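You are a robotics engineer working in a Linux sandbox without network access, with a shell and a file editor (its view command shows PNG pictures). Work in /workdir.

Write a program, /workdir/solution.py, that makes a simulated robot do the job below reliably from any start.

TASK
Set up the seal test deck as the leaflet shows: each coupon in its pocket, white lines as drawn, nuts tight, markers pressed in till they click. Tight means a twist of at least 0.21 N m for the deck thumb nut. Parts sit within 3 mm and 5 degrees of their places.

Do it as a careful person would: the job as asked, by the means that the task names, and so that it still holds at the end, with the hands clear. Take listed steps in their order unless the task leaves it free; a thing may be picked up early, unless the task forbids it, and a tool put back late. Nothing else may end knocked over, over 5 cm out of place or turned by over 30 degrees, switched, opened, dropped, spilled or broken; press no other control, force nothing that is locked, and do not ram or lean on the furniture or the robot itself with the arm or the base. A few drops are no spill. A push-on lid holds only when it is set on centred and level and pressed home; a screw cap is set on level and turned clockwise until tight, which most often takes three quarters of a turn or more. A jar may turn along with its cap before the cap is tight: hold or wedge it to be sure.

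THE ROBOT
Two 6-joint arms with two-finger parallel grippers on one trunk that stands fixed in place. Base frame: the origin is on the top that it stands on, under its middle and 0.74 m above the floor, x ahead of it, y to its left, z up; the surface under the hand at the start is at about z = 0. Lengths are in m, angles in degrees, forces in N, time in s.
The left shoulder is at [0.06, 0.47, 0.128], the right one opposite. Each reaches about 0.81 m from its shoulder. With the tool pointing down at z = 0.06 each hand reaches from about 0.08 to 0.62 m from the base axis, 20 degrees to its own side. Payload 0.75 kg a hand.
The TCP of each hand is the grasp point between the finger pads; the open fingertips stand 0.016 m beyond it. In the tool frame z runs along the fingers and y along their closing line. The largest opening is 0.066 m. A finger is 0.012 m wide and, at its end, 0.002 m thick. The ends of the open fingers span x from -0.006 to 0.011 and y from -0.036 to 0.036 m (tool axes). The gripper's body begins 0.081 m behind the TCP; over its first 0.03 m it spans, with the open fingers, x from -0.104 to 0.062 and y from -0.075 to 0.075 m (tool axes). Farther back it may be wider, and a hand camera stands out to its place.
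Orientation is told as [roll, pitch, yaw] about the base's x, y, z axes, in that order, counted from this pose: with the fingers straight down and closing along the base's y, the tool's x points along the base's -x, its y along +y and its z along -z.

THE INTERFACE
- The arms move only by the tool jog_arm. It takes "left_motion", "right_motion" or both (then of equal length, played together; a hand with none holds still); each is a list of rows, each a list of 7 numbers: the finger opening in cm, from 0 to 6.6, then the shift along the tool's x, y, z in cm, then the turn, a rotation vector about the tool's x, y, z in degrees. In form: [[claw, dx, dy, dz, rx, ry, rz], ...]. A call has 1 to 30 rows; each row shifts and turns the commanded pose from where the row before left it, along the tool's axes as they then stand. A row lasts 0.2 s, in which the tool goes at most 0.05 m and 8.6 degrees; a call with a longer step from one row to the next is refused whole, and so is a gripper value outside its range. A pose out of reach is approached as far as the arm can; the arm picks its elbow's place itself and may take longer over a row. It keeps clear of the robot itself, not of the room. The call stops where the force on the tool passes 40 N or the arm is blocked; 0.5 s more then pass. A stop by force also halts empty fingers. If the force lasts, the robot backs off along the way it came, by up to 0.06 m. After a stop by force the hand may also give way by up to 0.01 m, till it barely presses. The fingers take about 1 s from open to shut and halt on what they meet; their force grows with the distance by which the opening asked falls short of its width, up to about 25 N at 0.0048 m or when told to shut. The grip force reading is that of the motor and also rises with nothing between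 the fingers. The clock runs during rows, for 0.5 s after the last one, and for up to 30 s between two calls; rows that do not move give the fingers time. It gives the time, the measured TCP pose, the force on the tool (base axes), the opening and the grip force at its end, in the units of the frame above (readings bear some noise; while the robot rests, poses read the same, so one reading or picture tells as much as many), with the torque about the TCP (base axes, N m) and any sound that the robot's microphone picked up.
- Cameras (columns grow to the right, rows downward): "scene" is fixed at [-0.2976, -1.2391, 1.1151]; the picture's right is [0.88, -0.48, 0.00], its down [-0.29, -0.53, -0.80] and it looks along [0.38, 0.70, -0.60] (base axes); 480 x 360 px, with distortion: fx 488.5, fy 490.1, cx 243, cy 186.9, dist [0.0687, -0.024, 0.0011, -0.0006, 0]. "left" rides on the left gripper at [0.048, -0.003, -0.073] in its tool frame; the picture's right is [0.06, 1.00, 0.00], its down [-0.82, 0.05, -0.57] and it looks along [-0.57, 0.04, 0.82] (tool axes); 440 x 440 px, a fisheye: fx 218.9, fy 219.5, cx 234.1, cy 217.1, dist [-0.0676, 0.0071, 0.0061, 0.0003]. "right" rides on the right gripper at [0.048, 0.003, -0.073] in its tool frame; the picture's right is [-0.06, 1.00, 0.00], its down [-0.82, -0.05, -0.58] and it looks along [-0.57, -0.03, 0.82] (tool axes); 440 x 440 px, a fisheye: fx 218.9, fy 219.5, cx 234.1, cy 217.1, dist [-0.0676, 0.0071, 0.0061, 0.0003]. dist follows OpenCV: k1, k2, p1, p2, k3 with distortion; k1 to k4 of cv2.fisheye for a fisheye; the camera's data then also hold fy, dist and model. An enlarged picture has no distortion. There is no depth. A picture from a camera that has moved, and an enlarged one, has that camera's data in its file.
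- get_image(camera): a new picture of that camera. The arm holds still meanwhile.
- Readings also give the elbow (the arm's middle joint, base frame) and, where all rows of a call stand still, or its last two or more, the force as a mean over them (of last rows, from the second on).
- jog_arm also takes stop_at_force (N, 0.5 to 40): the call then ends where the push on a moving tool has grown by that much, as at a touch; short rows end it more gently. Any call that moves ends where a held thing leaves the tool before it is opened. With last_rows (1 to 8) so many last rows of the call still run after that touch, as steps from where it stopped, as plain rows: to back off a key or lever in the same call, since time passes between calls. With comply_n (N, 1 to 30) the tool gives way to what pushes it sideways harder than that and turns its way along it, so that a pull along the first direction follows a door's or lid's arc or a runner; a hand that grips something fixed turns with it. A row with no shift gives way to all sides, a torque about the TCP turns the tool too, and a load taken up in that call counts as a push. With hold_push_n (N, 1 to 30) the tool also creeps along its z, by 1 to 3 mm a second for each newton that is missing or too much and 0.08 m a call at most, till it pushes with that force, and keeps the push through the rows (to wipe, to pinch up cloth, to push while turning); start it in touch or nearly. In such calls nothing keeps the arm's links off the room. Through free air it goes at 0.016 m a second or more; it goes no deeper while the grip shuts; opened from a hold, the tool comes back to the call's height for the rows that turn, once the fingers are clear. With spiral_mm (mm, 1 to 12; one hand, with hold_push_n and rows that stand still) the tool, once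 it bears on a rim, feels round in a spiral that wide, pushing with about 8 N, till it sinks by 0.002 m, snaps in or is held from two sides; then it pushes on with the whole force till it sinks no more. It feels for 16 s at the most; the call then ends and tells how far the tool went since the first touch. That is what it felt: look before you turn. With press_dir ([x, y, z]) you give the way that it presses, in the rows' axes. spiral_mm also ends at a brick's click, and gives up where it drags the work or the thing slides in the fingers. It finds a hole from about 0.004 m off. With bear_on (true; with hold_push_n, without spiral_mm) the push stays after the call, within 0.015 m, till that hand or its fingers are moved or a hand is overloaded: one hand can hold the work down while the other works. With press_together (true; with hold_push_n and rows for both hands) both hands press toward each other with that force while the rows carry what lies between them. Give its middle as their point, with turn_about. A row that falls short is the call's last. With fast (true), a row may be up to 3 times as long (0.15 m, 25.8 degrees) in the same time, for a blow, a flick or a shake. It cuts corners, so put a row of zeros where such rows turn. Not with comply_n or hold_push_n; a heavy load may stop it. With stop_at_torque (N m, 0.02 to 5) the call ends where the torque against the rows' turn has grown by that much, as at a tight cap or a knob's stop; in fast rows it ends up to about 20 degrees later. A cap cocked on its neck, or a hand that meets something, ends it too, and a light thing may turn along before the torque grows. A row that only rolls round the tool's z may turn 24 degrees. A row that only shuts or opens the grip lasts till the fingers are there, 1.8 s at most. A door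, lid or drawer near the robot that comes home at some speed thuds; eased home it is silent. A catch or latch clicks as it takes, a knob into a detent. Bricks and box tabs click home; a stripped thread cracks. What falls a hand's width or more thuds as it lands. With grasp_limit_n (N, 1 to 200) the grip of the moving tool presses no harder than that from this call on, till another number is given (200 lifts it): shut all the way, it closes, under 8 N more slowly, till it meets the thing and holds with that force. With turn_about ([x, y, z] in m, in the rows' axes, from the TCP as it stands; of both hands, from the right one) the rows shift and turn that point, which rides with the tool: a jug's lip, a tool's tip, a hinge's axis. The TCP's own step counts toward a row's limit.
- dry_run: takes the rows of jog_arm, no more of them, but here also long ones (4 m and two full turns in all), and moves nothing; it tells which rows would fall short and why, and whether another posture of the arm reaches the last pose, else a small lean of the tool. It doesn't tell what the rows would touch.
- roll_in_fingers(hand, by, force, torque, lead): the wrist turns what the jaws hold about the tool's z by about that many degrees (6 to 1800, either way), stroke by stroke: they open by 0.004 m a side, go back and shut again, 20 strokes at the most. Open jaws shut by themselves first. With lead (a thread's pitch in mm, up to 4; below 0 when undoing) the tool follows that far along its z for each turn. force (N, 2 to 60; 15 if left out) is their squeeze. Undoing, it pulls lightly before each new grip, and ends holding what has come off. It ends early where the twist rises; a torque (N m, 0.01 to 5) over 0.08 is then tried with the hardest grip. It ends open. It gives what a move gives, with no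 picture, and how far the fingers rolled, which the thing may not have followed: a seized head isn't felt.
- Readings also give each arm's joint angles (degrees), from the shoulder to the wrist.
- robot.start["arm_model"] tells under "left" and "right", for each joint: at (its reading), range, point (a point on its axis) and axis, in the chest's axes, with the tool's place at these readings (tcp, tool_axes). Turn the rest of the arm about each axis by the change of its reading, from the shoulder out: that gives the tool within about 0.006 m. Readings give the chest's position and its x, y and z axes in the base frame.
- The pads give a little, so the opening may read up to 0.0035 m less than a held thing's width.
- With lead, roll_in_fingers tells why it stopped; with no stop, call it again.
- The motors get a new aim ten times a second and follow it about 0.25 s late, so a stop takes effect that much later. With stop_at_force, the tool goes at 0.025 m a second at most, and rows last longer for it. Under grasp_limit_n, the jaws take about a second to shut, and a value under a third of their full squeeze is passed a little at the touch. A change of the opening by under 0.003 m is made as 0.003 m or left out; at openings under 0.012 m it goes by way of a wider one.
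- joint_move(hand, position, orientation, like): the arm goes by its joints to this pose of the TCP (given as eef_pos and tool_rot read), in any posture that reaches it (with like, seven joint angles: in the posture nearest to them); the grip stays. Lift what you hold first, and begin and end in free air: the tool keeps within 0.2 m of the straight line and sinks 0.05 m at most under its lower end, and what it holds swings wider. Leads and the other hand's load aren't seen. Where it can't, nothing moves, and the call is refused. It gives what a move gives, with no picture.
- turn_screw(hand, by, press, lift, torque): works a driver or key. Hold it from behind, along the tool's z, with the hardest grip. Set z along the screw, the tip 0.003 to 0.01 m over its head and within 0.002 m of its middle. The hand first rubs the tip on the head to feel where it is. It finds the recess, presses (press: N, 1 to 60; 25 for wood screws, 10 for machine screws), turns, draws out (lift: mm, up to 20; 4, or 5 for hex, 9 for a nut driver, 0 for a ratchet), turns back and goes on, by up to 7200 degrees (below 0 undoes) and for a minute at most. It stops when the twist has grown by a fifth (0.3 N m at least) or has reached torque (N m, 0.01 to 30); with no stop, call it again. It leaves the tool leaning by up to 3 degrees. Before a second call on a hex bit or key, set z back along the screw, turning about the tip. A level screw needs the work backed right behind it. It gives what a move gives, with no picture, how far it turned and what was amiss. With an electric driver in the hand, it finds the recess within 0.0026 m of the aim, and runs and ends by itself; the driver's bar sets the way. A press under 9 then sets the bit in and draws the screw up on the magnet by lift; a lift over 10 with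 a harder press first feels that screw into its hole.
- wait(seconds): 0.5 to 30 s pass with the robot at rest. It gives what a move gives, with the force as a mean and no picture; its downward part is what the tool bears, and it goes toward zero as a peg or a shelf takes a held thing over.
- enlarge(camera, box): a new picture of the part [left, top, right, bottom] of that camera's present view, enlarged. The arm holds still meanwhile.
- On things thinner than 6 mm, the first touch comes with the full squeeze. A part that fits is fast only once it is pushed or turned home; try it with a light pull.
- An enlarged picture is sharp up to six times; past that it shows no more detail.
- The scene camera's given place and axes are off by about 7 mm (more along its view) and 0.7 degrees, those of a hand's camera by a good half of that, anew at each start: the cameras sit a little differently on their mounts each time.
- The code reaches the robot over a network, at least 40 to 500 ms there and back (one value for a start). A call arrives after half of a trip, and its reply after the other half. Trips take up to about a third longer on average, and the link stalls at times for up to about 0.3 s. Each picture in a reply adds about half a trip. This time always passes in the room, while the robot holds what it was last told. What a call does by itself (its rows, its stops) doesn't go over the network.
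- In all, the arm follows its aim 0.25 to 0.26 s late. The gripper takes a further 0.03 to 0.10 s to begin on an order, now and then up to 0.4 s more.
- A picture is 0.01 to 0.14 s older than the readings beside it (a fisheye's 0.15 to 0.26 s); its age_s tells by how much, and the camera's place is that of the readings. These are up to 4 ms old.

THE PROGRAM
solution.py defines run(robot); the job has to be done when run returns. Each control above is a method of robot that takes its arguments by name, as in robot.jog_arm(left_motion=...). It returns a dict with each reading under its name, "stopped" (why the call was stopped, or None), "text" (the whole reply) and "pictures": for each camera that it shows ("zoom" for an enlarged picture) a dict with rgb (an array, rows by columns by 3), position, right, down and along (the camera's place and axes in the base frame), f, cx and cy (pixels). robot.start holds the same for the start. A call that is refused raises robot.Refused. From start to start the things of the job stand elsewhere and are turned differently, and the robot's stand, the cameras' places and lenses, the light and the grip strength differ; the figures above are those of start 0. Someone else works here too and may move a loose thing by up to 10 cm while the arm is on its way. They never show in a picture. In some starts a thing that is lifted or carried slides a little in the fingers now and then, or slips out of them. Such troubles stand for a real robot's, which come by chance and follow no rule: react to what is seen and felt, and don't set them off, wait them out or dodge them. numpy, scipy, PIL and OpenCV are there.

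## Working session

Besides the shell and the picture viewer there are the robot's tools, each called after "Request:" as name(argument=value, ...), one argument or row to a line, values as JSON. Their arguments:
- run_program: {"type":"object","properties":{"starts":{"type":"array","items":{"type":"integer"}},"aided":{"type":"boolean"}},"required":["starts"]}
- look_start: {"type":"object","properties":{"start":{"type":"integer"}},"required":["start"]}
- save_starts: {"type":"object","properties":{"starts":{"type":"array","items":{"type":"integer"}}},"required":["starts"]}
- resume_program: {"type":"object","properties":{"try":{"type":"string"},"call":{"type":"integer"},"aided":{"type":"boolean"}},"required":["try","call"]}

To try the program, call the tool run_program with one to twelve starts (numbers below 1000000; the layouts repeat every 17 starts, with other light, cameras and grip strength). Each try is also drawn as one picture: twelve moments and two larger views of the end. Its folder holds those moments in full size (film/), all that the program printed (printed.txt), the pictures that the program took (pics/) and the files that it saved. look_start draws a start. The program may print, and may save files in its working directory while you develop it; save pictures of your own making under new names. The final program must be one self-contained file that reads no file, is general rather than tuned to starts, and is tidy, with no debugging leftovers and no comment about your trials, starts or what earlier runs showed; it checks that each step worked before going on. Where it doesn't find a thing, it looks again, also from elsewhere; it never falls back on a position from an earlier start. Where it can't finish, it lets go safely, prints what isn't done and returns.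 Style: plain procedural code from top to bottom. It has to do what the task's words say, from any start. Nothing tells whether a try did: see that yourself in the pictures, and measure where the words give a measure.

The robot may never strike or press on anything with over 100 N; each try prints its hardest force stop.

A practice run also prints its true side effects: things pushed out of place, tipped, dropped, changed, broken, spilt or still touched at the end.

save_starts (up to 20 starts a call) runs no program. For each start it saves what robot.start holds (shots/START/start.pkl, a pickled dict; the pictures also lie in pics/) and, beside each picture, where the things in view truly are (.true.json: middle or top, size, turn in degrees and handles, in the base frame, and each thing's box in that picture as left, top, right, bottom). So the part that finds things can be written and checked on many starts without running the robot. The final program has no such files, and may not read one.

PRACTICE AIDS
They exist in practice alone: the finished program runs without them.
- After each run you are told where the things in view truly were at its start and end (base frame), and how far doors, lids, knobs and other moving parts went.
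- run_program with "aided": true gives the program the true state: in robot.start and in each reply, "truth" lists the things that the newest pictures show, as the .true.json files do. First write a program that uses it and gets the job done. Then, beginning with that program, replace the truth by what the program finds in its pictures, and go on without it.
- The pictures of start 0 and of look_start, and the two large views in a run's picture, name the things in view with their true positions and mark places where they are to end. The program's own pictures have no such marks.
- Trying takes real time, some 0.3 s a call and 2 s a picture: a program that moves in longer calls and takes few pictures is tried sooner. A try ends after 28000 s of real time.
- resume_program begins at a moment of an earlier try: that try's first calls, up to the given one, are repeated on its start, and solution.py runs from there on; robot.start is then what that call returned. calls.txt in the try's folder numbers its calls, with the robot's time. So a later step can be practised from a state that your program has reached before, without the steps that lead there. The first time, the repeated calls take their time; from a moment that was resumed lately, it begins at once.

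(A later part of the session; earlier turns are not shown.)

```bash
cd /workdir && cat src/d_arm.py src/e_ways.py
```

```text
from c_vision import *
# ---------------------------------------------------------------- the arms

UPPER_ARM, FOREARM, HAND_LENGTH, CROOK = 0.30594, 0.3, 0.1997, 11.31
FLANGE = np.array([[0.0, 0, 1], [0, 1, 0], [-1, 0, 0]])
JOINT_LOW, JOINT_HIGH = np.array([-170, -98, 26, -160, 12, -168]), np.array([170, 67, 160, 160, 122, 168])
OPEN = 0.066


def skeleton(arm, q):
    """Elbow, wrist and tool pose at the six joint angles q."""
    R = rot(EZ, q[0]) @ rot(EY, q[1] + CROOK)
    elbow = arm["shoulder"] + R[:, 2] * UPPER_ARM
    R = R @ rot(EY, q[2] - CROOK - 90)
    wrist = elbow + R[:, 0] * FOREARM
    R = R @ rot(EX, q[3]) @ rot(EY, q[4]) @ rot(EX, q[5])
    return elbow, wrist, pose(R @ FLANGE, wrist + R[:, 0] * HAND_LENGTH)


def fk(arm, q):
    return skeleton(arm, q)[2]


def ik(arm, T):
    """Joint angles for a tool pose; the arm is stretched toward a pose that lies beyond its reach."""
    w = T[:3, 3] - T[:3, 2] * HAND_LENGTH - arm["shoulder"]
    c = np.clip((w @ w - UPPER_ARM ** 2 - FOREARM ** 2) / (2 * UPPER_ARM * FOREARM), -1, 1)
    bend = np.arccos(c)
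    lean = np.arctan2(np.hypot(w[0], w[1]), w[2]) - np.arctan2(FOREARM * np.sin(bend), UPPER_ARM + FOREARM * c)
    W = (rot(EZ, heading(w)) @ rot(EY, np.degrees(lean + bend) - 90)).T @ T[:3, :3] @ FLANGE.T
    return np.r_[heading(w), np.degrees(lean) - CROOK, np.degrees(bend) + CROOK,
                 np.degrees([np.arctan2(W[1, 0], -W[2, 0]), np.arccos(np.clip(W[0, 0], -1, 1)), np.arctan2(W[0, 1], W[0, 2])])]


def joint_room(arm, T):
    """Degrees between the joints and their nearest limit at a true tool pose; negative out of reach."""
    q = ik(arm, T) - arm["offsets"]
    return min((q - JOINT_LOW).min(), (JOINT_HIGH - q).min())


def tool(arm):
    """Where the tool truly is."""
    return fk(arm, arm["q"] + arm["offsets"])


def read_pose(reply, hand):
    R = Rotation.from_euler("xyz", reply[hand + "_tool_rot"], degrees=True).as_matrix()
    return pose(R @ TOOL_DOWN, reply[hand + "_eef_pos"])


def take_readings(arm, reply):
    arm["q"] = ik(arm, read_pose(reply, arm["hand"]))
    arm["width"] = reply[arm["hand"] + "_gripper_width"]
    arm["force"] = np.array(reply[arm["hand"] + "_wrist_force"])
    return reply


def new_arm(robot, hand):
    side = 1 if hand == "left" else -1
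    mount = inv(read_pose(robot.start, hand)) @ camera_pose(robot.start["pictures"][hand])
    arm = dict(robot=robot, hand=hand, side=side, shoulder=np.array([0.06, 0.47 * side, 0.128]), given_mount=mount,
               mount=mount, offsets=np.zeros(6), slack=np.zeros(6), opening=OPEN, held=None, grey=np.zeros(3))
    take_readings(arm, robot.start)
    return arm


def jog(arm, rows, **options):
    rows = [[float(x) for x in row] for row in rows]
    return take_readings(arm, arm["robot"].jog_arm(**{arm["hand"] + "_motion": rows}, **options))


def still(arm, count):
    return [[100 * arm["opening"]] + [0] * 6] * count


def step_row(arm, A, B):
    step = inv(A) @ B
    return np.r_[100 * arm["opening"], 100 * step[:3, 3], np.degrees(logm(step[:3, :3]))]


def paced(arm, way, speed):
    """Joint angles row by row along a way of joint angles, at so many m a row, eased in and out."""
    way = np.vstack([np.linspace(a, b, 2 + int(np.abs(b - a).max() / 4))[:-1] for a, b in zip(way, way[1:])] + [way[-1]])
    poses = [fk(arm, q) for q in way]
    steps = np.array([gap(A, B) for A, B in zip(poses, poses[1:])])
    effort = np.cumsum(np.max([np.linalg.norm(steps[:, :3], axis=1) / speed, np.linalg.norm(steps[:, 3:], axis=1) / 0.12,
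                               np.abs(np.diff(way, axis=0)).max(1) / 9], 0) + 1e-9)
    count = int(effort[-1] + min(3, 1 + 4 * effort[-1]))
    pace = np.minimum(np.minimum(np.arange(1, count + 1) / 2, np.arange(count, 0, -1) / 3), 1)
    marks = np.cumsum(pace) / pace.sum() * effort[-1]
    return np.array([np.interp(marks, np.r_[0, effort], column) for column in way.T]).T


def follow(arm, way, speed=0.035, **options):
    """Moves through true joint angles, leading each joint by its friction. Tells whether it got to the end."""
    first, lead = arm["q"], arm["slack"]
    reach = np.linalg.norm(skeleton(arm, way[-1])[1] - arm["shoulder"])
    friction = np.array([0.2, 1.1 * reach - 0.05, 0.22, 0.08, 0.1, 0.22])
    q, aim, rows = first, fk(arm, first + lead), []
    for goal in paced(arm, [first] + [q - arm["offsets"] for q in way], speed):
        lead = np.clip(lead + 6 * (goal - q), -friction, friction)
        rows.append(step_row(arm, aim, fk(arm, goal + lead)))
        q, aim = goal, fk(arm, goal + lead)
    rows += still(arm, 1)
    for k in range(0, len(rows), 30):
        reply = jog(arm, rows[k:k + 30], **options)
        if reply["stopped"] or "out of reach" in reply["text"]:
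            log("  stop", arm["hand"], reply["stopped"], remarks(reply))  #DEV
            arm["slack"] = np.zeros(6)
            return False
    arm["slack"] = np.where(np.abs(q - first) > 3, lead, np.clip(q + lead - arm["q"], -friction, friction))
    return True


def passable(arm, way):
    """Whether the arm can go through these true joint angles without meeting the robot."""
    poses = [fk(arm, arm["q"] + arm["slack"])] + [fk(arm, q - arm["offsets"]) for q in way]
    rows = [step_row(arm, A, B).tolist() for A, B in zip(poses, poses[1:])]
    return "fall short" not in arm["robot"].dry_run(**{arm["hand"] + "_motion": rows})["text"]


def straight(arm, A, B):
    d = gap(A, B)
    return [ik(arm, nudged(A, d * s)) for s in np.linspace(0, 1, 2 + int(np.linalg.norm(d[:3]) / 0.01))[1:]]


def glide(arm, T, speed=0.02, **options):
    return follow(arm, straight(arm, tool(arm), T), speed, **options)


def settle(arm, T, mm=1.0, tries=5, upright=1.0):
    """Corrects until the readings put the tool within so many mm of T; upright is the share with which height counts.
    Small misses are partly scatter."""
    for left in range(tries, -1, -1):
        miss = gap(tool(arm), T)
        size = max(np.linalg.norm(miss[:3] * [1, 1, upright]) / MM, 1.5 * np.degrees(np.linalg.norm(miss[3:])))
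        log("   settle", np.round(miss[:3] / MM, 1), np.round(np.degrees(miss[3:]), 2), level=2)  #DEV
        if size < mm or not left:
            return size < mm + 2.5
        if not glide(arm, nudged(tool(arm), miss * np.interp(size, (1, 5), (0.55, 0.95))), 0.01):
            return False


def set_fingers(arm, opening):
    arm["opening"] = float(np.clip(opening, 0, OPEN))
    return jog(arm, still(arm, 3))


def look(arm):
    """A picture of the hand's camera, with its true pose and the fingers masked."""
    pic = prepared(arm["robot"].get_image(camera=arm["hand"])["pictures"][arm["hand"]], arm["grey"])
    pic["q"] = arm["q"] = ik(arm, pic["T"] @ inv(arm["given_mount"]))
    pic["T"] = tool(arm) @ arm["mount"]
    mask_hand(pic, tool(arm), arm["width"])
    tag(pic, arm)  #DEV
    return pic


def enlarge(arm, wide, points, margin=0.008):
    """An enlarged picture of the points, which the wide picture was just taken of; None if they are out of view."""
    uv = project(wide, points)
    middle = (uv.min(0) + uv.max(0)) / 2
    half = max(37, np.ptp(uv, axis=0).max() / 2 + margin * wide["f"][0] / np.linalg.norm(points.mean(0) - wide["T"][:3, 3]))
    if np.linalg.norm(middle - wide["c"]) > 200 or half > 150:
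        return None
    middle = np.clip(middle, half, 440 - half)
    reply = arm["robot"].enlarge(camera=arm["hand"], box=[float(x) for x in np.r_[middle - half, middle + half]])
    pic = prepared(reply["pictures"]["zoom"], arm["grey"])
    pic["q"], pic["T"] = wide["q"], wide["T"] @ inv(fk(arm, wide["q"]) @ arm["given_mount"]) @ pic["T"]
    mask_hand(pic, tool(arm), arm["width"])
    tag(pic, arm)  #DEV
    return pic
from d_arm import *
# ---------------------------------------------------------------- free ways

def lattice(x, y, z, spacing=14):
    """Points on the faces of a box given by its three spans."""
    grid = np.array(np.meshgrid(*[np.linspace(a, b, 2 + int((b - a) / spacing)) for a, b in (x, y, z)])).reshape(3, -1).T
    return grid[((grid == grid.min(0)) | (grid == grid.max(0))).any(1)] * MM


HAND_BODY = np.vstack([lattice((-21, 21), (-75, 75), (-100, -68), 20), lattice((30, 62), (-16, 16), (-100, -72)),
                       lattice((-104, -30), (-35, 35), (-145, -95), 20), lattice((-35, 35), (-40, 40), (-190, -110), 30)])
FINGER_POINTS = np.array([p for z in (16, 13, 9, 5, 0, -6, -12, -19, -27, -35, -46, -57) for p in finger_section(z, 0, 1)]) * MM


def block(T, corners):
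    """An obstacle: the box round the corners of a thing at pose T, as the way into its frame and its half sizes."""
    low, high = corners.min(0), corners.max(0)
    return np.c_[inv(T @ pose(p=(low + high) / 2))[:3], (high - low) / 2]


def distances(points, radii, blocks):
    """For each obstacle, its distance from the nearest of some balls."""
    blocks = np.array(blocks, np.float32)
    d = np.abs(blocks[:, :, :3] @ points.T.astype(np.float32) + blocks[:, :, 3:4]) - blocks[:, :, 4:]
    return (np.sqrt((d.clip(0) ** 2).sum(1)) + d.max(1).clip(None, 0) - radii).min(1)


def clearances(arm, q, opening, blocks, load=np.zeros((0, 3))):
    """For each obstacle, the room that the arm has at joint angles q, with a load given in the tool frame."""
    elbow, wrist, T = skeleton(arm, q)
    finger = FINGER_POINTS + EY * opening / 2
    points = np.vstack([apply(T, np.vstack([finger, finger * [1, -1, 1], load, HAND_BODY])), np.linspace(wrist, elbow, 8)])
    radii = np.repeat([0, 0.008, 0.045], [2 * len(finger) + len(load), len(HAND_BODY), 8])
    return distances(points, radii, blocks)


def raised(arm, T, height):
    """Joint angles that put the tool at least so high over T, drawn in where the arm's reach ends."""
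    T = shifted(T, EZ * max(0, height - T[2, 3]))
    reach = T[:3, 3] - T[:3, 2] * HAND_LENGTH - arm["shoulder"]
    T = shifted(T, -unit(reach * [1, 1, 0]) * 1.3 * max(0, np.linalg.norm(reach) - 0.598))
    return np.clip(ik(arm, T), JOINT_LOW + arm["offsets"], JOINT_HIGH + arm["offsets"])


def holding(arm):
    return abs(arm["width"] + 0.001 - arm["held"]["width"]) < 0.0045


def travel(arm, T, blocks):
    """Takes the tool up, across and down to T, as low as leaves room. Tells whether it arrived."""
    load = np.zeros((0, 3)) if arm["held"] is None else apply(arm["held"]["in_tool"], arm["held"]["model"]["edges"][::12, :3])
    for _ in range(3):
        here = tool(arm)
        ends = np.minimum(*[clearances(arm, ik(arm, P), arm["width"], blocks, load) for P in (here, T)])
        for height in np.arange(min(here[2, 3], T[2, 3]), 0.3, 0.02):
            a, b = raised(arm, here, height), raised(arm, T, height)
            across = np.linspace(a, b, 3 + int(np.abs(b - a).max() / 4))
            wanted = np.minimum(0.025, ends - 0.002) if np.abs(b - a).max() < 8 else 0.025
            if all((clearances(arm, q, arm["width"], blocks, load) > wanted).all() for q in across):
                break
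        way = straight(arm, here, fk(arm, a)) + [b] + straight(arm, fk(arm, b), T)
        if follow(arm, way, 0.04 if arm["held"] is None else 0.03):
            return True
        if arm["held"] is not None and not holding(arm):
            break
        follow(arm, [raised(arm, tool(arm), tool(arm)[2, 3] + 0.04)], 0.02)
    return False


def parking(arm):
    return pose(tool_axes(0), [0.3, 0.47 * arm["side"], 0.24])


def viewpoints(arm, target, distance, blocks, yaws, leans=(0, 15, -15, 30, -30)):
    """Tool poses that show the target just below the fingertips, in reach and with room, the nearest first."""
    sight = rot(EY, -12) @ EZ
    found = []
    for yaw in yaws:
        for lean in leans:
            R = tool_axes(yaw, lean)
            T = pose(R, target - R @ (arm["mount"][:3, 3] + sight * distance))
            if within_reach(arm, T, 4) and clearances(arm, ik(arm, T), OPEN, blocks).min() > 0.02:
                found.append((np.abs(ik(arm, T) - arm["q"]).max() + 3 * abs(lean), T))
    return [T for _, T in sorted(found, key=lambda item: item[0])]


def within_reach(arm, T, margin=0):
    return joint_room(arm, T) > margin
```

```bash
cd /workdir && cat src/c_vision.py src/f_calib.py
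```

```text
from b_shapes import *
# ---------------------------------------------------------------- pictures

def camera_pose(p):
    return pose(Rotation.from_matrix(np.c_[p["right"], p["down"], p["along"]]).as_matrix(), p["position"])


def prepared(p, grey=0):
    """A picture with its lens, its gradients, its tints as against grey and the mask of its usable pixels."""
    pic = dict(rgb=p["rgb"], f=np.array([p["f"], p.get("fy", p["f"])]), c=np.array([p["cx"], p["cy"]]),
               k=p["dist"] if p.get("model") == "fisheye" else None, T=camera_pose(p))
    pic["id"] = p.get("id")  #DEV
    img = cv2.GaussianBlur(np.log(pic["rgb"].astype(np.float32) + 20), (0, 0), 0.8)
    pic["gx"], pic["gy"] = (cv2.Sobel(img, cv2.CV_32F, a, 1 - a, scale=1 / 8) for a in (1, 0))
    r, g, b = np.log(cv2.GaussianBlur(pic["rgb"].astype(np.float32), (0, 0), 0.8) + 4).transpose(2, 0, 1)
    pic["tint"] = np.dstack([r - g, b - g, (r + g + b) / 3]) - np.float32(grey)
    pic["free"] = np.full(img.shape[:2], pic["k"] is None, np.uint8)
    if pic["k"] is not None:
        cv2.circle(pic["free"], tuple(int(x) for x in pic["c"]), 218, 1, -1)
    pic["noise"] = float(np.percentile(np.linalg.norm(pic["gx"], axis=2)[pic["free"] > 0], 35))
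    return pic


def project(pic, points):
    X = apply(inv(pic["T"]), points)
    if pic["k"] is None:
        return X[..., :2] / np.maximum(X[..., 2:], 1e-3) * pic["f"] + pic["c"]
    r = np.maximum(np.linalg.norm(X[..., :2], axis=-1, keepdims=True), 1e-9)
    t = np.minimum(np.arctan2(r, X[..., 2:]), 1.5)
    return X[..., :2] / r * t * np.polyval(np.r_[pic["k"][::-1], 1], t * t) * pic["f"] + pic["c"]


def rays(pic, uv):
    m = (np.asarray(uv, float) - pic["c"]) / pic["f"]
    if pic["k"] is not None:
        r = np.maximum(np.linalg.norm(m, axis=-1, keepdims=True), 1e-9)
        t = np.linspace(0, 1.5, 400)
        m = m / r * np.tan(np.interp(r, t * np.polyval(np.r_[pic["k"][::-1], 1], t * t), t))
    return unit(np.concatenate([m, np.ones_like(m[..., :1])], -1)) @ pic["T"][:3, :3].T


def on_plane(pic, uv, z):
    d = rays(pic, uv)
    return pic["T"][:3, 3] + d * (z - pic["T"][2, 3]) / np.minimum(d[..., 2:], -1e-3)


def sample(img, uv):
    grid = uv.reshape(len(uv), -1, 2).astype(np.float32)
    return cv2.remap(img, grid[..., 0], grid[..., 1], cv2.INTER_LINEAR).reshape(uv.shape[:-1] + img.shape[2:])


def silhouette(pic, solids, T, grow=0):
    """Mask of the pixels that convex solids cover."""
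    mask = np.zeros(pic["free"].shape, np.uint8)
    for corners in solids:
        outline = cv2.convexHull(np.round(project(pic, apply(T, corners)).clip(-5000, 5000) * 8).astype(np.int32))
        cv2.fillConvexPoly(mask, outline, 1, shift=3)
    return cv2.dilate(mask, np.ones((2 * grow + 1, 2 * grow + 1))) if grow else mask


def finger_section(z, opening, side):
    x0, x1, inner, outer = (np.interp(-z, -FINGER[:, 0], FINGER[:, k]) for k in range(1, 5))
    return [(x, side * (opening / 2 + y * MM) / MM, z) for x in np.linspace(x0, x1, 5) for y in (inner, outer)]


def mask_hand(pic, tool, opening):
    """Takes the fingers and their rail out of a picture's usable pixels."""
    levels = np.linspace(16, -68, 13)
    solids = [np.array(finger_section(a, opening, side) + finger_section(b, opening, side)) * MM
              for side in (1, -1) for a, b in zip(levels, levels[1:])]
    solids += [box(21, 8, -80, -64, 0, y) * MM for y in range(-72, 73, 16)]
    ahead = [s for s in solids if apply(inv(pic["T"]) @ tool, s)[:, 2].min() > 0.004]
    pic["free"][silhouette(pic, ahead, tool, 2 + int(pic["f"][0] / 160)) > 0] = 0


def hidden(points, eye, planes, slack):
    """Which points lie behind or inside any of the convex solids, seen from eye."""
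    out = np.zeros(len(points), bool)
    for eq in planes:
        a, b = points @ eq[:, :3].T + eq[:, 3] + slack, eq[:, :3] @ eye + eq[:, 3] + slack
        t = a / np.where(np.abs(a - b) < 1e-12, 1e-12, a - b)
        out |= np.where(a > b, t, 0).max(1).clip(0) < np.where(a <= b, t, 1).min(1).clip(None, 1)
    return out


def hidden_in_deck(points, eye):
    """Which points of the deck its top hides: those low in a pocket that aren't seen through the mouth."""
    x, y, _ = (points + (eye - points) * ((DECK_TOP * MM - points[:, 2:]) / (eye[2] - points[:, 2:]))).T / MM
    through = np.any([(np.abs(x - px) < 24.6) & (np.abs(y - py) < 24.6) for px, py in POCKETS], 0)
    return (np.abs(points[:, 2] - POCKET_FLOOR * MM) < 0.005) & ~through


def visible_edges(model, T, pic, cover=()):
    """The model's edge samples that show in a picture; cover lists (model, pose) of things that may hide them."""
    E = model["edges"]
    eye = apply(inv(T), pic["T"][:3, 3])
    front = [((eye - E[:, :3]) * E[:, k:k + 3]).sum(1) > 0 for k in (6, 9)]
    E = E[np.where(E[:, 12] > 0, front[0] | front[1], front[0] != front[1])]
    if len(E):
        uv = project(pic, apply(T, E[:, :3]))
        E = E[(sample(pic["free"], uv) > 0) & (np.minimum(uv, pic["free"].shape[::-1] - uv).min(1) > 4)]
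    if model is DECK:
        E = E[~hidden_in_deck(E[:, :3], eye) & ~hidden(E[:, :3], eye, model["planes"][1:], 0.0003)]
    else:
        E = E[~hidden(E[:, :3], eye, model["planes"], 0.0003)]
    for other, place in cover:
        E = E[~hidden(apply(inv(place) @ T, E[:, :3]), apply(inv(place), pic["T"][:3, 3]), other["planes"], -0.001)]
    return E


def coloured(model, T, pic):
    """Mask of the pixels that should have a part's own colour."""
    mask = silhouette(pic, model["solids"][:1 if model["kind"] == "marker" else None], T)
    if len(model["white"]) and not hidden(model["white"], apply(inv(T), pic["T"][:3, 3]), model["planes"], 0.0005).all():
        mask[silhouette(pic, model["lines"], T) > 0] = 0
    return mask


def edge_peaks(pic, uv, normal, reach, mask=None):
    """Offsets and strengths of the picture's edges along each normal; weaker where their sides don't agree with the mask."""
    steps = np.arange(-reach, reach + 1.0)
    tangent = normal[:, ::-1] * [-1, 1]
    line = uv[:, None] + steps[None, :, None] * normal[:, None]
    gx, gy = (sum(sample(pic[g], line + k * tangent[:, None]) for k in (-1.5, 0, 1.5)) / 3 for g in ("gx", "gy"))
    nx, ny = normal[:, None, None, 0], normal[:, None, None, 1]
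    across, along = np.linalg.norm(gx * nx + gy * ny, axis=2), np.linalg.norm(gy * nx - gx * ny, axis=2)
    a, b, c = across[:, :-2], across[:, 1:-1], across[:, 2:]
    peak = (b > a) & (b >= c) & (sample(pic["free"], line)[:, 1:-1] > 0)
    offset = steps[1:-1] + np.where(peak, 0.5 * (a - c) / np.minimum(a - 2 * b + c, -1e-9), 0)
    strength = np.where(peak, b - 1.5 * along[:, 1:-1] - 1.5 * pic["noise"], 0).clip(0)
    strength /= strength + 0.02
    if mask is not None:
        side = normal * (2.2 if pic["k"] is not None else 3.5)
        expected = [sample(mask.astype(np.float32), uv + s * side)[:, None] for s in (1, -1)]
        observed = [sample(pic["like"], line[:, 1:-1] + s * side[:, None]) for s in (1, -1)]
        change = ((observed[0] - observed[1]) * (expected[0] - expected[1])).clip(0)
        strength = np.where(peak, np.maximum(strength, change), 0)
        strength *= 1 - pic["trust"] * np.maximum(*[np.abs(e - o) for e, o in zip(expected, observed)])
    best = np.argsort(-strength, 1)[:, :5]
    return np.take_along_axis(offset, best, 1), np.take_along_axis(strength, best, 1)


def belief(mm, degrees):
    """Information matrix of a pose that is known to so many mm and degrees (one number, or one for each axis)."""
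    return np.diag(np.r_[np.ones(3) * mm * MM, np.radians(np.ones(3) * degrees)] ** -2.0)


def fit(model, T, pics, widths, prior, cover=(), anchor=None):
    """Fits a model's edges to pictures, looking so many pixels wide in turn. Gives pose, score and information."""
    anchor = T if anchor is None else anchor
    score, H = 0.0, prior
    for width in widths:
        views = []
        for pic in pics:
            E = visible_edges(model, T, pic, cover)
            if len(E) > 5:
                P = apply(T, E[:, :3])
                uv = project(pic, P)
                D = np.stack([project(pic, P + 1e-5 * e) - uv for e in np.eye(3)], 2) / 1e-5
                tangent = np.einsum("nij,nj->ni", D, E[:, 3:6] @ T[:3, :3].T)
                weight = E[:, 13] * np.linalg.norm(tangent, axis=1) / np.linalg.norm(D, axis=(1, 2)) * 1.41
                normal = unit(tangent)[:, ::-1] * [1, -1]
                g = np.einsum("ni,nij->nj", normal, D)
                views.append((pic, E[:, :3], uv, normal, weight, np.c_[g, np.cross(P - T[:3, 3], g)],
                              *edge_peaks(pic, uv, normal, int(2.5 * width + 3), coloured(model, T, pic) if "like" in pic else None)))
        if not views:
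            return T, 0.0, prior
        for _ in range(4):
            H, b, found, total = prior.copy(), prior @ gap(T, anchor), 0.0, 0.0
            for pic, P, uv, normal, weight, J, offset, strength in views:
                miss = offset - ((project(pic, apply(T, P)) - uv) * normal).sum(1)[:, None]
                like = strength * np.exp(-0.5 * (miss / width) ** 2)
                share = like ** 2 / ((like ** 2).sum(1, keepdims=True) + 0.03) * weight[:, None] / (4 * width ** 2)
                H += J.T @ (J * share.sum(1)[:, None])
                b += J.T @ (share * miss).sum(1)
                found, total = found + like.max(1) @ weight, total + weight.sum()
            T, score = nudged(T, np.linalg.solve(H, b)), found / (total + 5)
    return T, score, H
from e_ways import *
# ---------------------------------------------------------------- the deck, and the arms' errors

GRID = 0.003
GRID_CORNER = np.array([-0.05, -0.81])
GRID_POINTS = np.stack(np.meshgrid(np.arange(270), np.arange(540), indexing="ij"), -1) * GRID + GRID_CORNER

# Views of the deck for the left hand, mirrored for the right one: place of the tool, yaw, lean.
DECK_VIEWS = [((0.34, 0.10, 0.19), 0, -10), ((0.29, 0.08, 0.14), 25, 20), ((0.36, 0.13, 0.17), 75, -25),
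              ((0.33, 0.15, 0.13), -45, 15), ((0.38, 0.20, 0.15), -90, 25), ((0.40, 0.12, 0.19), -110, -15),
              ((0.41, 0.11, 0.16), -160, 10)]


def from_above(pic, image, z):
    """An image of the picture's size laid out on the table's grid at height z, and where it is seen."""
    points = np.dstack([GRID_POINTS, np.full(GRID_POINTS.shape[:2], z)])
    uv = project(pic, points)
    steep = np.linalg.norm(points - pic["T"][:3, 3], axis=2) < 2.2 * (pic["T"][2, 3] - z)
    return sample(image, uv), (sample(pic["free"], uv) > 0) & steep


def strips(value, valid, length, width, count):
    """The likeliest places of a strip that stands out from both its sides on the table's grid, as flat poses."""
    found, size = [], 640
    piece, flank = int(length / 4 / GRID), int(round(width / GRID)) + 1
    for yaw in range(0, 180, 5):
        M = cv2.getRotationMatrix2D((value.shape[1] / 2, value.shape[0] / 2), yaw, 1)
        M[:, 2] += (size - value.shape[1]) / 2, (size - value.shape[0]) / 2
        total, weight = (cv2.blur(cv2.warpAffine(a.astype(np.float32), M, (size, size)), (piece, max(2, flank - 2)))
                         for a in (value * valid, valid))
        mean = total / (weight + 1e-3)
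        sides = np.maximum(*[np.roll(np.where(weight > 0.3, mean, -9), s * flank, 0) for s in (1, -1)])
        contrast = np.where((weight > 0.3) & (sides > -9), mean - sides, 0)
        pieces = np.array([np.roll(contrast, int(k * piece), 1) for k in (-1.5, -0.5, 0.5, 1.5)])
        score = pieces.min(0) + 0.5 * pieces.mean(0)
        for _ in range(2):
            _, best, _, (u, v) = cv2.minMaxLoc(score)
            column, row = cv2.invertAffineTransform(M) @ [u, v, 1]
            found.append((best, pose(rot(EZ, 90 - yaw), np.r_[np.array([row, column]) * GRID + GRID_CORNER, 0])))
            cv2.circle(score, (u, v), piece, 0, -1)
    distinct = []
    for _, T in sorted(found, key=lambda item: -item[0]):
        if all(np.linalg.norm(T[:3, 3] - other[:3, 3]) > 2 * width for other in distinct):
            distinct.append(T)
    return distinct[:count]


def find_deck(pic, guess=None, cover=()):
    """The deck's pose in a wide picture, from a guess or else from its red label; None if it doesn't show."""
    def best_of(starts, widths):
        fits = [fit(DECK, T, [pic], widths, belief(15, 4), cover)[:2] for T in starts]
        fits = [(T, score) for T, score in fits if T[2, 2] > 0.975 and len(visible_edges(DECK, T, pic, cover)) > 350]
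        return max(fits, key=lambda item: item[1], default=(starts[0], 0))

    T, score = (None, 0) if guess is None else best_of([guess], (8, 5, 3, 1.5, 1))
    if score < 0.47:
        r, g, b = np.log(pic["rgb"].astype(np.float32) + 8).transpose(2, 0, 1)
        labels = strips(*from_above(pic, (r - g - np.abs(g - b)).clip(-0.1, 0.6), DECK_TOP * MM), 0.11, 0.012, 2)
        starts = [label @ pose(rot(EZ, turn)) @ pose(p=-EX * LABEL_X * MM) for label in labels for turn in (90, -90)]
        T, _ = best_of(starts + ([] if T is None else [T]), (8, 5, 3, 1.5))
        T, score = best_of([T] + [T @ pose(rot(axis, 3)) for axis in (EX, -EX, EY, -EY)], (5, 3, 1.5, 1))
    seen("deck", T, [pic], score)  #DEV
    return T if score > 0.35 else None


def measure_mount(arm, pics):
    """Where the camera truly sits on the hand, from the outline of the open fingers."""
    to_camera, edges = inv(arm["given_mount"]), []
    for side in (1, -1):
        (_, x0, x1, inner, outer), (z, a0, a1, far_inner, far_outer) = FINGER[:2]
        corners = np.array([(x0, inner, 16), (x1, inner, 16), (x1, outer, 16), (a0, far_inner, z), (a1, far_outer, z)])
        corners[:, 1] = side * (corners[:, 1] + arm["width"] / MM / 2)
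        c = apply(to_camera, corners * MM) / MM
        for a, b, share in ((c[0], c[3], 0.9), (c[0], c[1], 0.9), (c[2], c[4], 0.6)):
            edges.append(strokes(a + 0.05 * (b - a), a + share * (b - a), -EZ, -EZ, True, 1.0))
    fingers = dict(edges=np.vstack(edges), planes=[])
    plain = [dict(pic, T=np.eye(4), free=np.ones_like(pic["free"])) for pic in pics]
    fits = [fit(fingers, pose(p=np.array([x, y, 0]) * MM), plain, (8, 5, 3, 2, 1, 0.7), belief(4, 0.2), anchor=np.eye(4))
            for x in (-4, 0, 4) for y in (-4, 0, 4)]
    T, score, H = max(fits, key=lambda item: item[1])
    log("mount", arm["hand"], np.round(T[:3, 3] / MM, 1), np.round(np.degrees(logm(T[:3, :3])), 2), round(score, 2))  #DEV
    return inv(T), H


def solve_errors(arms, sights, mounts):
    """Sets the joint offsets and camera mounts that make all views agree on the deck, and gives the deck's pose."""
    def unpacked(x):
        errors = {hand: (x[k:k + 6], pose(expm(np.radians(x[k + 9:k + 12])), x[k + 6:k + 9] * MM))
                  for hand, k in zip(HANDS, (3, 15))}
        return pose(rot(EZ, x[2]), np.array([x[0], x[1], DECK_FEET]) * MM), errors

    def decks(errors):
        return [fk(arms[hand], q + errors[hand][0]) @ arms[hand]["given_mount"] @ errors[hand][1] @ in_camera
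                for hand, q, in_camera in sights]

    def misses(x):
        deck, errors = unpacked(x)
        out = [gap(deck, T) / np.repeat([0.0015, 0.007], 3) for T in decks(errors)]
        for hand, (offsets, nudge) in errors.items():
            measured, H = mounts.get(hand, (np.eye(4), belief(4, 0.4)))
            out += [offsets / 3, 0.5 * np.linalg.cholesky(H).T @ gap(measured, nudge)]
        return np.concatenate(out)

    x = np.zeros(27)
    x[:3] = np.median([np.r_[T[:2, 3] / MM, heading(T[:3, 0])] for T in decks(unpacked(x)[1])], 0)
    for scale in (30, 10, 5, 3, 3):
        r = misses(x)
        J = np.array([misses(x + 0.05 * e) - r for e in np.eye(27)]).T / 0.05
        weight = 1 / (1 + (r.reshape(-1, 6) ** 2).sum(1) / scale ** 2)
        weight[len(sights):] = 1
        weight = np.repeat(weight, 6)
        x -= np.linalg.solve(J.T @ (J * weight[:, None]), J.T @ (r * weight))
    deck, errors = unpacked(x)
    for hand, (offsets, nudge) in errors.items():
        arms[hand].update(offsets=offsets, mount=arms[hand]["given_mount"] @ nudge)
    log("solved", np.round(x, 1).tolist(), "misses", np.round(np.linalg.norm(misses(x).reshape(-1, 6), axis=1), 1).tolist())  #DEV
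    return deck


def tour(arm, views, blocks):
    """Yields a picture from each view; the views are given for the left hand and mirrored for the right one."""
    for place, yaw, lean in views:
        travel(arm, pose(tool_axes(arm["side"] * yaw, lean), np.multiply(place, [1, arm["side"], 1])), blocks)
        yield look(arm)


def calibrate(arms, blocks):
    """Looks at the deck from many sides with each hand, and sets the arms' errors and the cameras' grey.
    Gives the deck's pose, or None, and the pictures."""
    sights, mounts, deck, pics = [], {}, None, {hand: [] for hand in HANDS}
    for hand, arm in arms.items():
        tips = []
        for pic in tour(arm, DECK_VIEWS, blocks):
            pics[hand].append(pic)
            if len(pics[hand]) in (1, 4):
                tips.append(enlarge(arm, pic, apply(tool(arm), box(5, 40, -10, 16) * MM)))
        travel(arm, parking(arm), blocks)
        mounts[hand] = measure_mount(arm, pics[hand] + tips)
        for k, pic in enumerate(pics[hand]):
            pic["T"] = fk(arm, pic["q"] + arm["offsets"]) @ arm["mount"]
            T = find_deck(pic, deck)
            if T is not None:
                sights.append((hand, pic["q"], inv(pic["T"]) @ T))
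            if sights and k in (0, 2, len(DECK_VIEWS) - 1):
                deck = solve_errors(arms, sights, mounts)
    if min(sum(hand == sight[0] for sight in sights) for hand in HANDS) < 3:
        return None, []
    for hand, arm in arms.items():
        for pic in pics[hand]:
            pic["T"] = fk(arm, pic["q"] + arm["offsets"]) @ arm["mount"]
        grey = np.median(np.vstack([pic["tint"][silhouette(pic, [box(55, 160, 17, 18, 10) * MM], deck) & pic["free"] > 0]
                                    for pic in pics[hand]]), 0)
        arm["grey"] = arm["grey"] + grey
        for pic in pics[hand]:
            pic["tint"] -= grey
    return deck, pics["left"] + pics["right"]
```

```bash
cd /workdir && cat src/g_find.py src/h_plan.py
```

```text
from f_calib import *
# ---------------------------------------------------------------- finding things

# Hue, its tolerance and the least saturation of each colour, in log ratios against the deck's grey.
COLOURS = dict(red=(-9, 16, 0.5), pink=(21, 14, 0.33), purple=(65, 18, 0.3), blue=(123, 20, 0.3), green=(-146, 18, 0.4),
               yellow=(-81, 9, 0.5), orange=(-44, 15, 0.55), brass=(-72, 19, 0.47))
WORK_AREA = ((np.abs(GRID_POINTS - [0.37, 0]) < [0.34, 0.66]).all(2) & (np.linalg.norm(GRID_POINTS, axis=2) > 0.07)
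             & (np.linalg.norm(np.abs(GRID_POINTS) - [0.05, 0.47], axis=2) > 0.125))


def likeness(tint, colour, usual):
    """How well each pixel has the colour, from 0 to 1; usual is the brightness of its surroundings."""
    a, b, bright = tint[..., 0], tint[..., 1], tint[..., 2] - usual
    strength = np.hypot(a, b)
    if colour == "black":
        return (-bright / 0.3 - 0.9).clip(0, 1) * (2 - strength / 0.13).clip(0, 1)
    if colour == "white":
        return (1.7 - np.hypot(a - 0.025, b + 0.06) / 0.045).clip(0, 1) * (2 + bright / 0.4).clip(0, 1)
    hue, tolerance, least = COLOURS[colour]
    like = (2 - 1.5 * np.abs(wrap(np.degrees(np.arctan2(b, a)) - hue)) / tolerance).clip(0, 1) * (0.5 + (strength - least) / 0.15).clip(0, 1)
    glare = (bright / 0.1 - 1.6).clip(0, 1) * (1 - b / 0.06).clip(0, 1)
    return np.maximum(like, glare) if colour == "brass" else like


def mosaic(pics, z):
    """The median tints of pictures on the table's grid at height z, and where any of them shows it."""
    layers = [from_above(pic, pic["tint"], z) for pic in pics]
    count = np.sum([shown for _, shown in layers], 0)
    stack = np.sort([np.where(shown[..., None], tint, 9) for tint, shown in layers], 0)
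    middle = np.take_along_axis(stack, ((count - 1) // 2).clip(0)[None, :, :, None], 0)[0]
    return middle * (count > 0)[..., None].astype(np.float32), count > 0


def footprint(model, T, grow=0.0):
    """The cells of the table's grid under a thing."""
    mask = np.zeros(GRID_POINTS.shape[:2], np.uint8)
    cells = (apply(T, np.vstack(model["solids"]))[:, :2] - GRID_CORNER) / GRID
    cv2.fillConvexPoly(mask, cv2.convexHull(np.round(cells[:, ::-1]).astype(np.int32)), 1)
    return cv2.distanceTransform(1 - mask, cv2.DIST_L2, 3) <= grow / GRID


def find_rectangle(model, value, where, pics):
    """The pose of a piece of furniture, about square with the robot, whose value on the grid is high inside its outline."""
    steps = np.stack(np.meshgrid(*[np.arange(-80, 81) * GRID] * 2, indexing="ij"), -1)
    starts = []
    for yaw in range(-6, 7, 2):
        outside = (np.abs(steps @ rot(EZ, yaw)[:2, :2]) - model["solids"][0][:, :2].max(0)).max(2)
        score = cv2.filter2D(value.astype(np.float32), -1, -np.sign(outside) * (np.abs(outside) < 0.015)) * where
        k = np.unravel_index(np.argmax(score), score.shape)
        starts.append((score[k], pose(rot(EZ, yaw), np.r_[GRID_POINTS[k], 0])))
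    T = max(starts, key=lambda item: item[0])[1]
    near = sorted(pics, key=lambda pic: np.linalg.norm(pic["T"][:2, 3] - T[:2, 3]))[:8]
    return fit(model, T, near, (6, 3, 1.5), belief((10, 10, 1), (0.3, 0.3, 2)))[0]


def find_furniture(pics, deck):
    """Poses of the leaflet and the boards, which stand out from the wood, and of the bluish tote."""
    x, y = (GRID_POINTS - deck[:2, 3]).transpose(2, 0, 1)
    tint, shown = mosaic(pics, 0.09)
    bluish = ((tint[..., 1] - tint[..., 0]) / 0.12 - 0.6).clip(0, 1)
    found = dict(tote=find_rectangle(FURNITURE["tote"], (bluish - 0.5) * shown, y < -0.4, pics))
    tint, shown = mosaic(pics, 0.004)
    plain = (np.hypot(tint[..., 0] - 0.18, tint[..., 1] + 0.28) / 0.1 - 0.8).clip(0, 1) * ~footprint(DECK, deck, 0.003)
    plain *= ~footprint(FURNITURE["tote"], found["tote"], 0.01)
    for name, where in dict(leaflet=x > 0.15, left_board=y > 0.25, right_board=y < -0.25, hose_board=y > 0.45).items():
        found[name] = find_rectangle(FURNITURE[name], (plain - 0.5) * shown, where, pics)
        plain *= ~footprint(FURNITURE[name], found[name], 0.003)
    return found


def ground(world, place):
    """The height of what a thing at this place lies on."""
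    height = 0.0
    for model, T in fixed_things(world):
        low, high = model["solids"][0].min(0), model["solids"][0].max(0)
        p = apply(inv(T), np.r_[place[:2], 0])
        if high[2] < 0.03 and (p[:2] > low[:2]).all() and (p[:2] < high[:2]).all():
            height = high[2] + T[2, 3]
    return height


def fixed_things(world):
    return [(DECK, world["deck"])] + [(FURNITURE[name], T) for name, T in world["furniture"].items()]


def tall_things(world):
    return [(FURNITURE[name], world["furniture"][name]) for name in ("leaflet", "tote")]


def cropped(model, place, pics):
    """Pictures cut down to a part at this place, with the likeness of its colour."""
    crops = []
    for pic in pics:
        uv = project(pic, place + box(1, 1, -1, 1) * (np.ptp(model["hull"], axis=0).max() / 2 + 0.02))
        (u0, v0), (u1, v1) = (np.clip(p, 0, pic["free"].shape[::-1]).astype(int) for p in (uv.min(0), uv.max(0)))
        crop = dict(pic, c=pic["c"] - [u0, v0], **{key: pic[key][v0:v1, u0:u1] for key in ("rgb", "gx", "gy", "tint", "free")})
        if crop["free"].sum() > 100:
            usual = np.percentile(crop["tint"][..., 2][crop["free"] > 0], 60)
            crop["like"] = likeness(crop["tint"], model["colour"], usual).astype(np.float32)
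            crop["trust"] = 0.15 if model["kind"] == "bar" else 0.75 if model["kind"] == "coupon" and model["colour"] in COLOURS else 0.4
            crops.append(crop)
    return crops


def showing(model, place, pics, cover, count):
    """So many pictures that show a part at this place best, cropped."""
    probes, found = place + lattice((-1, 1), (-1, 1), (0, 0), 1) / MM * min(np.ptp(model["hull"], axis=0).max() / 2, 0.04), []
    for pic in pics:
        eye = pic["T"][:3, 3]
        clear = sample(pic["free"], project(pic, probes)) > 0
        for other, T in cover:
            clear &= ~hidden(apply(inv(T), probes), apply(inv(T), eye), other["planes"], 0.001)
        if clear.mean() > 0.3 and angle(eye - place, EZ) < 70:
            found.append((clear.mean() ** 2 * np.sqrt(unit(eye - place)[2]) * pic["f"][0] / np.linalg.norm(eye - place), pic))
    return cropped(model, place, [pic for _, pic in sorted(found, key=lambda item: -item[0])[:count]])


def paint(model, T, pic, cover=()):
    """How well the colours in a cropped picture bear out a part at pose T, about 1 at the best."""
    free = pic["free"] > 0
    for other, place in cover:
        free &= silhouette(pic, other["solids"], place, 1) == 0
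    whole = silhouette(pic, model["solids"], T)
    inside = (silhouette(pic, model["solids"][:1], T) if model["kind"] == "marker" else whole) > 0
    around = cv2.dilate(whole, np.ones((3, 3)), iterations=int(0.005 * pic["f"][0] / np.linalg.norm(pic["T"][:3, 3] - T[:3, 3]))) > whole
    if min((inside & free).sum(), (around & free).sum()) < 10:
        return 0.0
    score = pic["like"][inside & free].mean() - 0.7 * pic["like"][around & free].mean()
    if len(model["white"]):
        uv = project(pic, apply(T, model["white"]))
        shown = sample(free.astype(np.uint8), uv) > 0
        if model["kind"] == "coupon":
            shown &= ~hidden(model["white"], apply(inv(T), pic["T"][:3, 3]), model["planes"], 0.0005)
        lighter = sample(pic["tint"], uv)[:, 2] - np.median(pic["tint"][..., 2][inside & free])
        score += 0.5 * ((lighter / 0.4).clip(0, 1) - 0.8) @ shown / len(shown)
    return score


def recognise(world, model, place, pics):
    """The pose of a part that lies about at this place, in any of its ways of lying, and how sure that is."""
    crops = showing(model, place, pics, tall_things(world), 3)
    if not crops:
        return None, 0.0
    floor = ground(world, place)
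    for _ in range(3):
        place = np.mean([centre_of_colour(pic, np.r_[place[:2], floor + 0.015], 0.6 * np.ptp(model["hull"][:, 0]) + 0.008) for pic in crops], 0)
    centre = model["solids"][0].mean(0) if model["kind"] == "marker" else model["middle"]
    starts = []
    for down in model["rests"]:
        guesses = []
        for yaw in range(0, 360 if abs(down[2]) < 0.99 else 360 // (model["turns"] or 24), 15):
            R = rot(EZ, yaw) @ swing(down, -EZ)
            T = pose(R, np.r_[(place - R @ centre)[:2], floor - (model["hull"] @ R[2]).min()])
            guesses.append((sum(paint(model, T, pic) for pic in crops[:2]), T))
        T = max(guesses, key=lambda item: item[0])[1]
        turns = (0, 180) if not model["turns"] and len(guesses) > 1 else range(0, 15 * len(guesses), 90) if down[2] < -0.99 else [0]
        starts += [pose(rot(EZ, turn), place) @ shifted(T, -place) for turn in turns]
    return best_fit(world, model, starts, crops, (5, 3, 1.5, 1), belief((8, 8, 3), 8))


def centre_of_colour(pic, place, radius):
    """The middle of the colour within radius of a place, at that place's height."""
    rows, columns = np.nonzero(pic["like"] * pic["free"] > 0.5)
    points = on_plane(pic, np.c_[columns, rows], place[2])
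    points = points[np.linalg.norm(points - place, axis=1) < radius]
    return points.mean(0) if len(points) else place


def turn_between(model, A, B):
    """Degrees between two poses of a part, its likeness in turns taken into account."""
    if not model["turns"]:
        return angle(A[:3, 2], B[:3, 2])
    return min(np.degrees(np.linalg.norm(logm(A[:3, :3] @ rot(EZ, turn) @ B[:3, :3].T))) for turn in range(0, 360, 360 // model["turns"]))


def best_fit(world, model, starts, crops, widths, prior, cover=()):
    """The best of the fits from some starting poses, with its score from edges, colours and how likely it lies so."""
    found = []
    for start in starts:
        T, edges, _ = fit(model, start, crops, widths, prior, cover)
        corners = apply(T, model["hull"])
        low = corners[np.argmin(corners[:, 2])]
        amiss = max(0, -low[2] - 0.005, low[2] - max(ground(world, p) for p in (low, T[:3, 3])) - 0.008)
        unusual = model["kind"] != "marker" and T[2, 2] < 0.85
        colour = np.mean([paint(model, T, pic, cover) for pic in crops])
        score = 1.2 * edges + 0.15 * colour if model["kind"] == "bar" else 0.83 * edges + 0.5 * colour
        found.append((T, score - 20 * amiss - 0.08 * unusual))
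    return max(found, key=lambda item: item[1])


def blobs(value, radius, count):
    """The places on the table's grid where a spot of about this radius stands out most."""
    response = cv2.GaussianBlur(value, (0, 0), 0.6 * radius / GRID) - cv2.GaussianBlur(value, (0, 0), 1.5 * radius / GRID)
    places = []
    for _ in range(count):
        _, best, _, (column, row) = cv2.minMaxLoc(response)
        if best > 0.06:
            places.append(np.r_[GRID_POINTS[row, column], 0.02])
        cv2.circle(response, (column, row), int(1.8 * radius / GRID), 0, -1)
    return places


def search(world, model, pics, view, others):
    """Poses and scores of what may be this part, best first; view is the pictures' mosaic, others the parts known."""
    tint, shown = view
    usual = cv2.medianBlur((tint[..., 2] * 50 + 160).clip(0, 255).astype(np.uint8), 41) / 50 - 3.2
    like = (likeness(tint, model["colour"], usual) * shown * WORK_AREA).astype(np.float32)
    for other, T in others + tall_things(world):
        like[footprint(other, T, 0.004)] = 0
    if model["kind"] == "bar":
        starts = [shifted(T, EZ * z) @ pose(rot(EX, roll), EX * x) for T in strips(like, shown, 0.3, 0.03, 2)
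                  for z, roll in ((0, 0), (0.016, 0), (0.008, 20), (0.008, -20)) for x in (-0.015, 0.015)]
        found = [best_fit(world, model, [T], crops, (8, 5, 3, 1.5, 1), belief((15, 15, 8), 10))
                 for T in starts for crops in [showing(model, T[:3, 3], pics, (), 4)] if crops]
    else:
        radius, count = dict(coupon=(0.023, 2), nut=(0.014, 7), marker=(0.014, 9))[model["kind"]]
        found = [recognise(world, model, place, pics) for place in blobs(like, radius, count)]
    taken = [apply(T, other["middle"]) for other, T in others]
    found = [(T, score) for T, score in found if T is not None and all(np.linalg.norm(apply(T, model["middle"]) - p) > 0.014 for p in taken)]
    return sorted(found, key=lambda item: -item[1])
from g_find import *
# ---------------------------------------------------------------- choosing grasps and where to set things down

def grip(height, width, pad, slants, quarters=(0, 2), cost=0.0, final=True):
    """Grasps with the pad point (mm, tool frame) on a part's axis, the fingers slanted against that axis."""
    return [dict(in_part=pose(rot(EZ, 90 * quarter) @ tool_axes(0, slant), EZ * height * MM) @ pose(p=np.multiply(pad, -MM)),
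                 centre=EZ * height * MM, width=width * MM, cost=cost, final=final) for quarter in quarters for slant in slants]


def both_ways(*slants):
    return [sign * slant for slant in slants for sign in (1, -1)]


TIP = (3.4, 0, 11)
GRASPS = dict(
    coupon=grip(16.5, 34, TIP, [0] + both_ways(10, 20, 30, 40, 50), range(4))
    + grip(3.8, 46, TIP, both_ways(105, 120, 135, 150), range(4), 1, False),
    nut=grip(21.5, 27.5, (0, 0, 3), [0], [0]) + grip(21.5, 28.2, (2.5, 0, 9), [0] + both_ways(12, 24, 36, 48, 60), [0], 0, False)
    + grip(5.5, 16.2, TIP, both_ways(115, 125, 135, 145), [0], 0, False),
    marker=grip(21, 14, (3.4, 0, 11.5), both_ways(38, 44, 50, 56), [0]),
    bar=grip(40, 14, (2, 0, 4), [0] + both_ways(10, 20, 30)) + grip(44, 50, (3, 0, 8), [0] + both_ways(15, 30, 45), (1, 3), 2))
GAP_TO_GRASP = 0.011
RELAY_COST = 2.5

ROOM = [block(np.eye(4), corners * MM) for corners in [box(900, 900, -100, 0), box(20, 420, 110, 210, 20)]]
ROOM += [block(pose(rot(EZ, turn), place), corners * MM) for turn in (0, 45) for place, corners in
         [((0, 0, 0), box(100, 42, 0, 600)), ((0, 0, 0), box(42, 100, 0, 600))]]
ROOM += [block(pose(rot(EZ, turn), (0.055, y, 0)), corners * MM) for turn in (0, 45) for y in (0.47, -0.47)
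         for corners in (box(112, 48, 0, 30), box(48, 112, 0, 30), box(65, 65, 0, 130))]
UNSEEN = [block(np.eye(4), corners * MM) for corners in (box(900, 900, 0, 75), box(170, 200, 0, 120, 360, -570))]
UNSEEN += [block(pose(rot(EY, 20), [0.52, 0, 0]), box(100, 340, 0, 285, 100) * MM)]


def obstacles(world, without=None):
    """Blocks for the table, the robot's body and all things known, the table first."""
    if world["furniture"] is None:
        return ROOM + UNSEEN
    things = [(model, T) for model, T in fixed_things(world) if model is not FURNITURE["leaflet"]]
    things += [(part["model"], part["T"]) for part in world["parts"] if part is not without and part["T"] is not None]
    return ROOM + [block(T, corners) for model, T in things for corners in model["solids"]] + [
        block(world["furniture"]["leaflet"] @ pose(rot(EY, 20), -EX * 0.0965), box(70, 210, 0, 282, 70) * MM),
        block(world["furniture"]["tote"], box(110, 70, 0, 120) * MM)]


def variants(model, T):
    """The poses in which a part looks as it does at T; a round part is rolled till its y is level."""
    if not model["turns"] and abs(T[2, 2]) < 0.9:
        T = T @ pose(rot(EZ, heading(T[2, :2])))
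    return [T @ pose(rot(EZ, turn)) for turn in range(0, 360, 360 // (model["turns"] or 24))]


def access(arm, T, opening, blocks):
    """What it costs to have the tool at T, and over it: little with joints and fingers well clear, inf if it can't be."""
    lean, cant = angle(T[:3, 2], -EZ), abs(90 - angle(T[:3, 1], EZ))
    if lean > 58 or cant > 27:
        return np.inf
    room = min(joint_room(arm, T), joint_room(arm, shifted(T, EZ * 0.03)))
    if room < 2:
        return np.inf
    space = clearances(arm, ik(arm, T), opening, blocks)
    if space.min() < -0.001:
        return np.inf
    tight = 1 - np.sort(space)[:3].clip(None, 0.012) / 0.012
    return 3 * (tight ** 3).sum() + 3 * max(0, 1 - room / 22) ** 2 + (lean / 45) ** 2 + (cant / 15) ** 2


def access_table(arms, model, T, blocks, spare=GAP_TO_GRASP):
    """For each hand and grasp the least cost of holding a part at pose T, and the variant of T that has it."""
    poses = variants(model, T)
    costs = np.array([[[access(arms[hand], P @ grasp["in_part"], grasp["width"] + spare, blocks) + grasp["cost"] / 2
                        for P in poses] for grasp in GRASPS[model["kind"]]] for hand in HANDS])
    return costs.min(2).ravel(), [poses[k] for k in costs.argmin(2).ravel()]


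def relay_poses(world, part, blocks):
    """Poses on the bare table, with room round them, that leave the part as upright as it is or more so."""
    model, spots, found = part["model"], [], []
    for y in (0.17, 0.06, -0.06, -0.17):
        places = [np.array([x, y + dy, 0.01]) for x in (0.17, 0.2, 0.23, 0.26) for dy in (0, -0.025, 0.025, -0.05, 0.05)]
        spots.append(max(places, key=lambda p: min(0.08, distances(p[None], 0, blocks[1:]).min()) - 0.1 * abs(p[0] - 0.22) - 0.1 * abs(p[1] - y)))
    rests = [down for down in model["rests"] if model["kind"] == "marker" and abs(down[2]) < 0.5
             or model["kind"] != "marker" and (down[2] < -0.99 or down[2] < 0.45 and part["T"][2, 2] < -0.4)]
    for spot in spots:
        for down in rests:
            if model["kind"] == "nut" and down[2] > -0.99:
                down = unit(down * [1, 1, 0])
            for yaw in range(0, 360 if down[2] > -0.99 else 360 // (model["turns"] or 24), 30):
                R = rot(EZ, yaw) @ swing(down, -EZ)
                T = pose(R, np.r_[(spot - R @ model["middle"])[:2], -(model["hull"] @ R[2]).min()])
                if distances(apply(T, model["edges"][::10, :3]), 0, blocks[1:]).min() > 0.012:
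                    found.append(T)
    return found


def plan(world, arms, part, goal):
    """The next move of a part toward its goal pose: hand, grasp, pose to take it in, pose to bring it to; or None."""
    model, blocks = part["model"], np.array(obstacles(world, part))
    grasps = GRASPS[model["kind"]] * 2
    sunk = EZ * np.clip(max(ground(world, p) - p[2] for p in apply(part["T"], model["hull"][::1 + len(model["hull"]) // 40])), 0, 0.005)
    pick, pick_poses = access_table(arms, model, shifted(part["T"], sunk), blocks)
    pick += part["doubts"]
    finish = access_table(arms, model, goal, blocks, 0.008)[0] + [0 if grasp["final"] else np.inf for grasp in grasps]
    onward, relays = np.full((1, len(grasps)), np.inf), []
    if (pick + finish).min() > pick.min() + finish.min() + RELAY_COST and pick.min() < np.inf:
        relays = relay_poses(world, part, blocks)
        table = np.array([access_table(arms, model, T, blocks)[0] for T in relays]).reshape(-1, len(grasps))
        for _ in range(2 * bool(relays)):
            onward = table + (table + np.minimum(finish, onward.min(0))).min(1, keepdims=True) + RELAY_COST
    total = pick + np.minimum(finish, onward.min(0))
    k = np.argmin(total)
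    if total[k] == np.inf:
        return None
    final = finish[k] <= onward[:, k].min()
    return dict(arm=arms[HANDS[2 * k // len(grasps)]], index=k, grasp=grasps[k], T=shifted(pick_poses[k], -sunk), final=final,
                target=goal if final else relays[np.argmin(onward[:, k])], cost=total[k], pick=pick[k])


def goal_pose(x, y, z, yaw=0):
    return pose(rot(EZ, yaw), np.array([x, y, z]) * MM)


# The leaflet's steps in their order: each part, and its pose on the deck.
STEPS = [(name, goal_pose(*POCKETS[k], POCKET_FLOOR, yaw)) for name, k, yaw in
         [("ramp", 0, -90), ("dome", 1, 0), ("barrel", 2, 90), ("step", 3, 0),
          ("flat", 5, 0), ("groove", 4, 90), ("ridge", 6, 0), ("cone", 7, 0)]]
STEPS += [("bar", goal_pose(0, 0, DECK_TOP, 90))] + [("nut", goal_pose(x, y, DECK_TOP + 12)) for x, y in STUDS]
STEPS += [("marker", goal_pose(x, y, DECK_TOP - 7)) for x, y in MARKER_HOLES]
```

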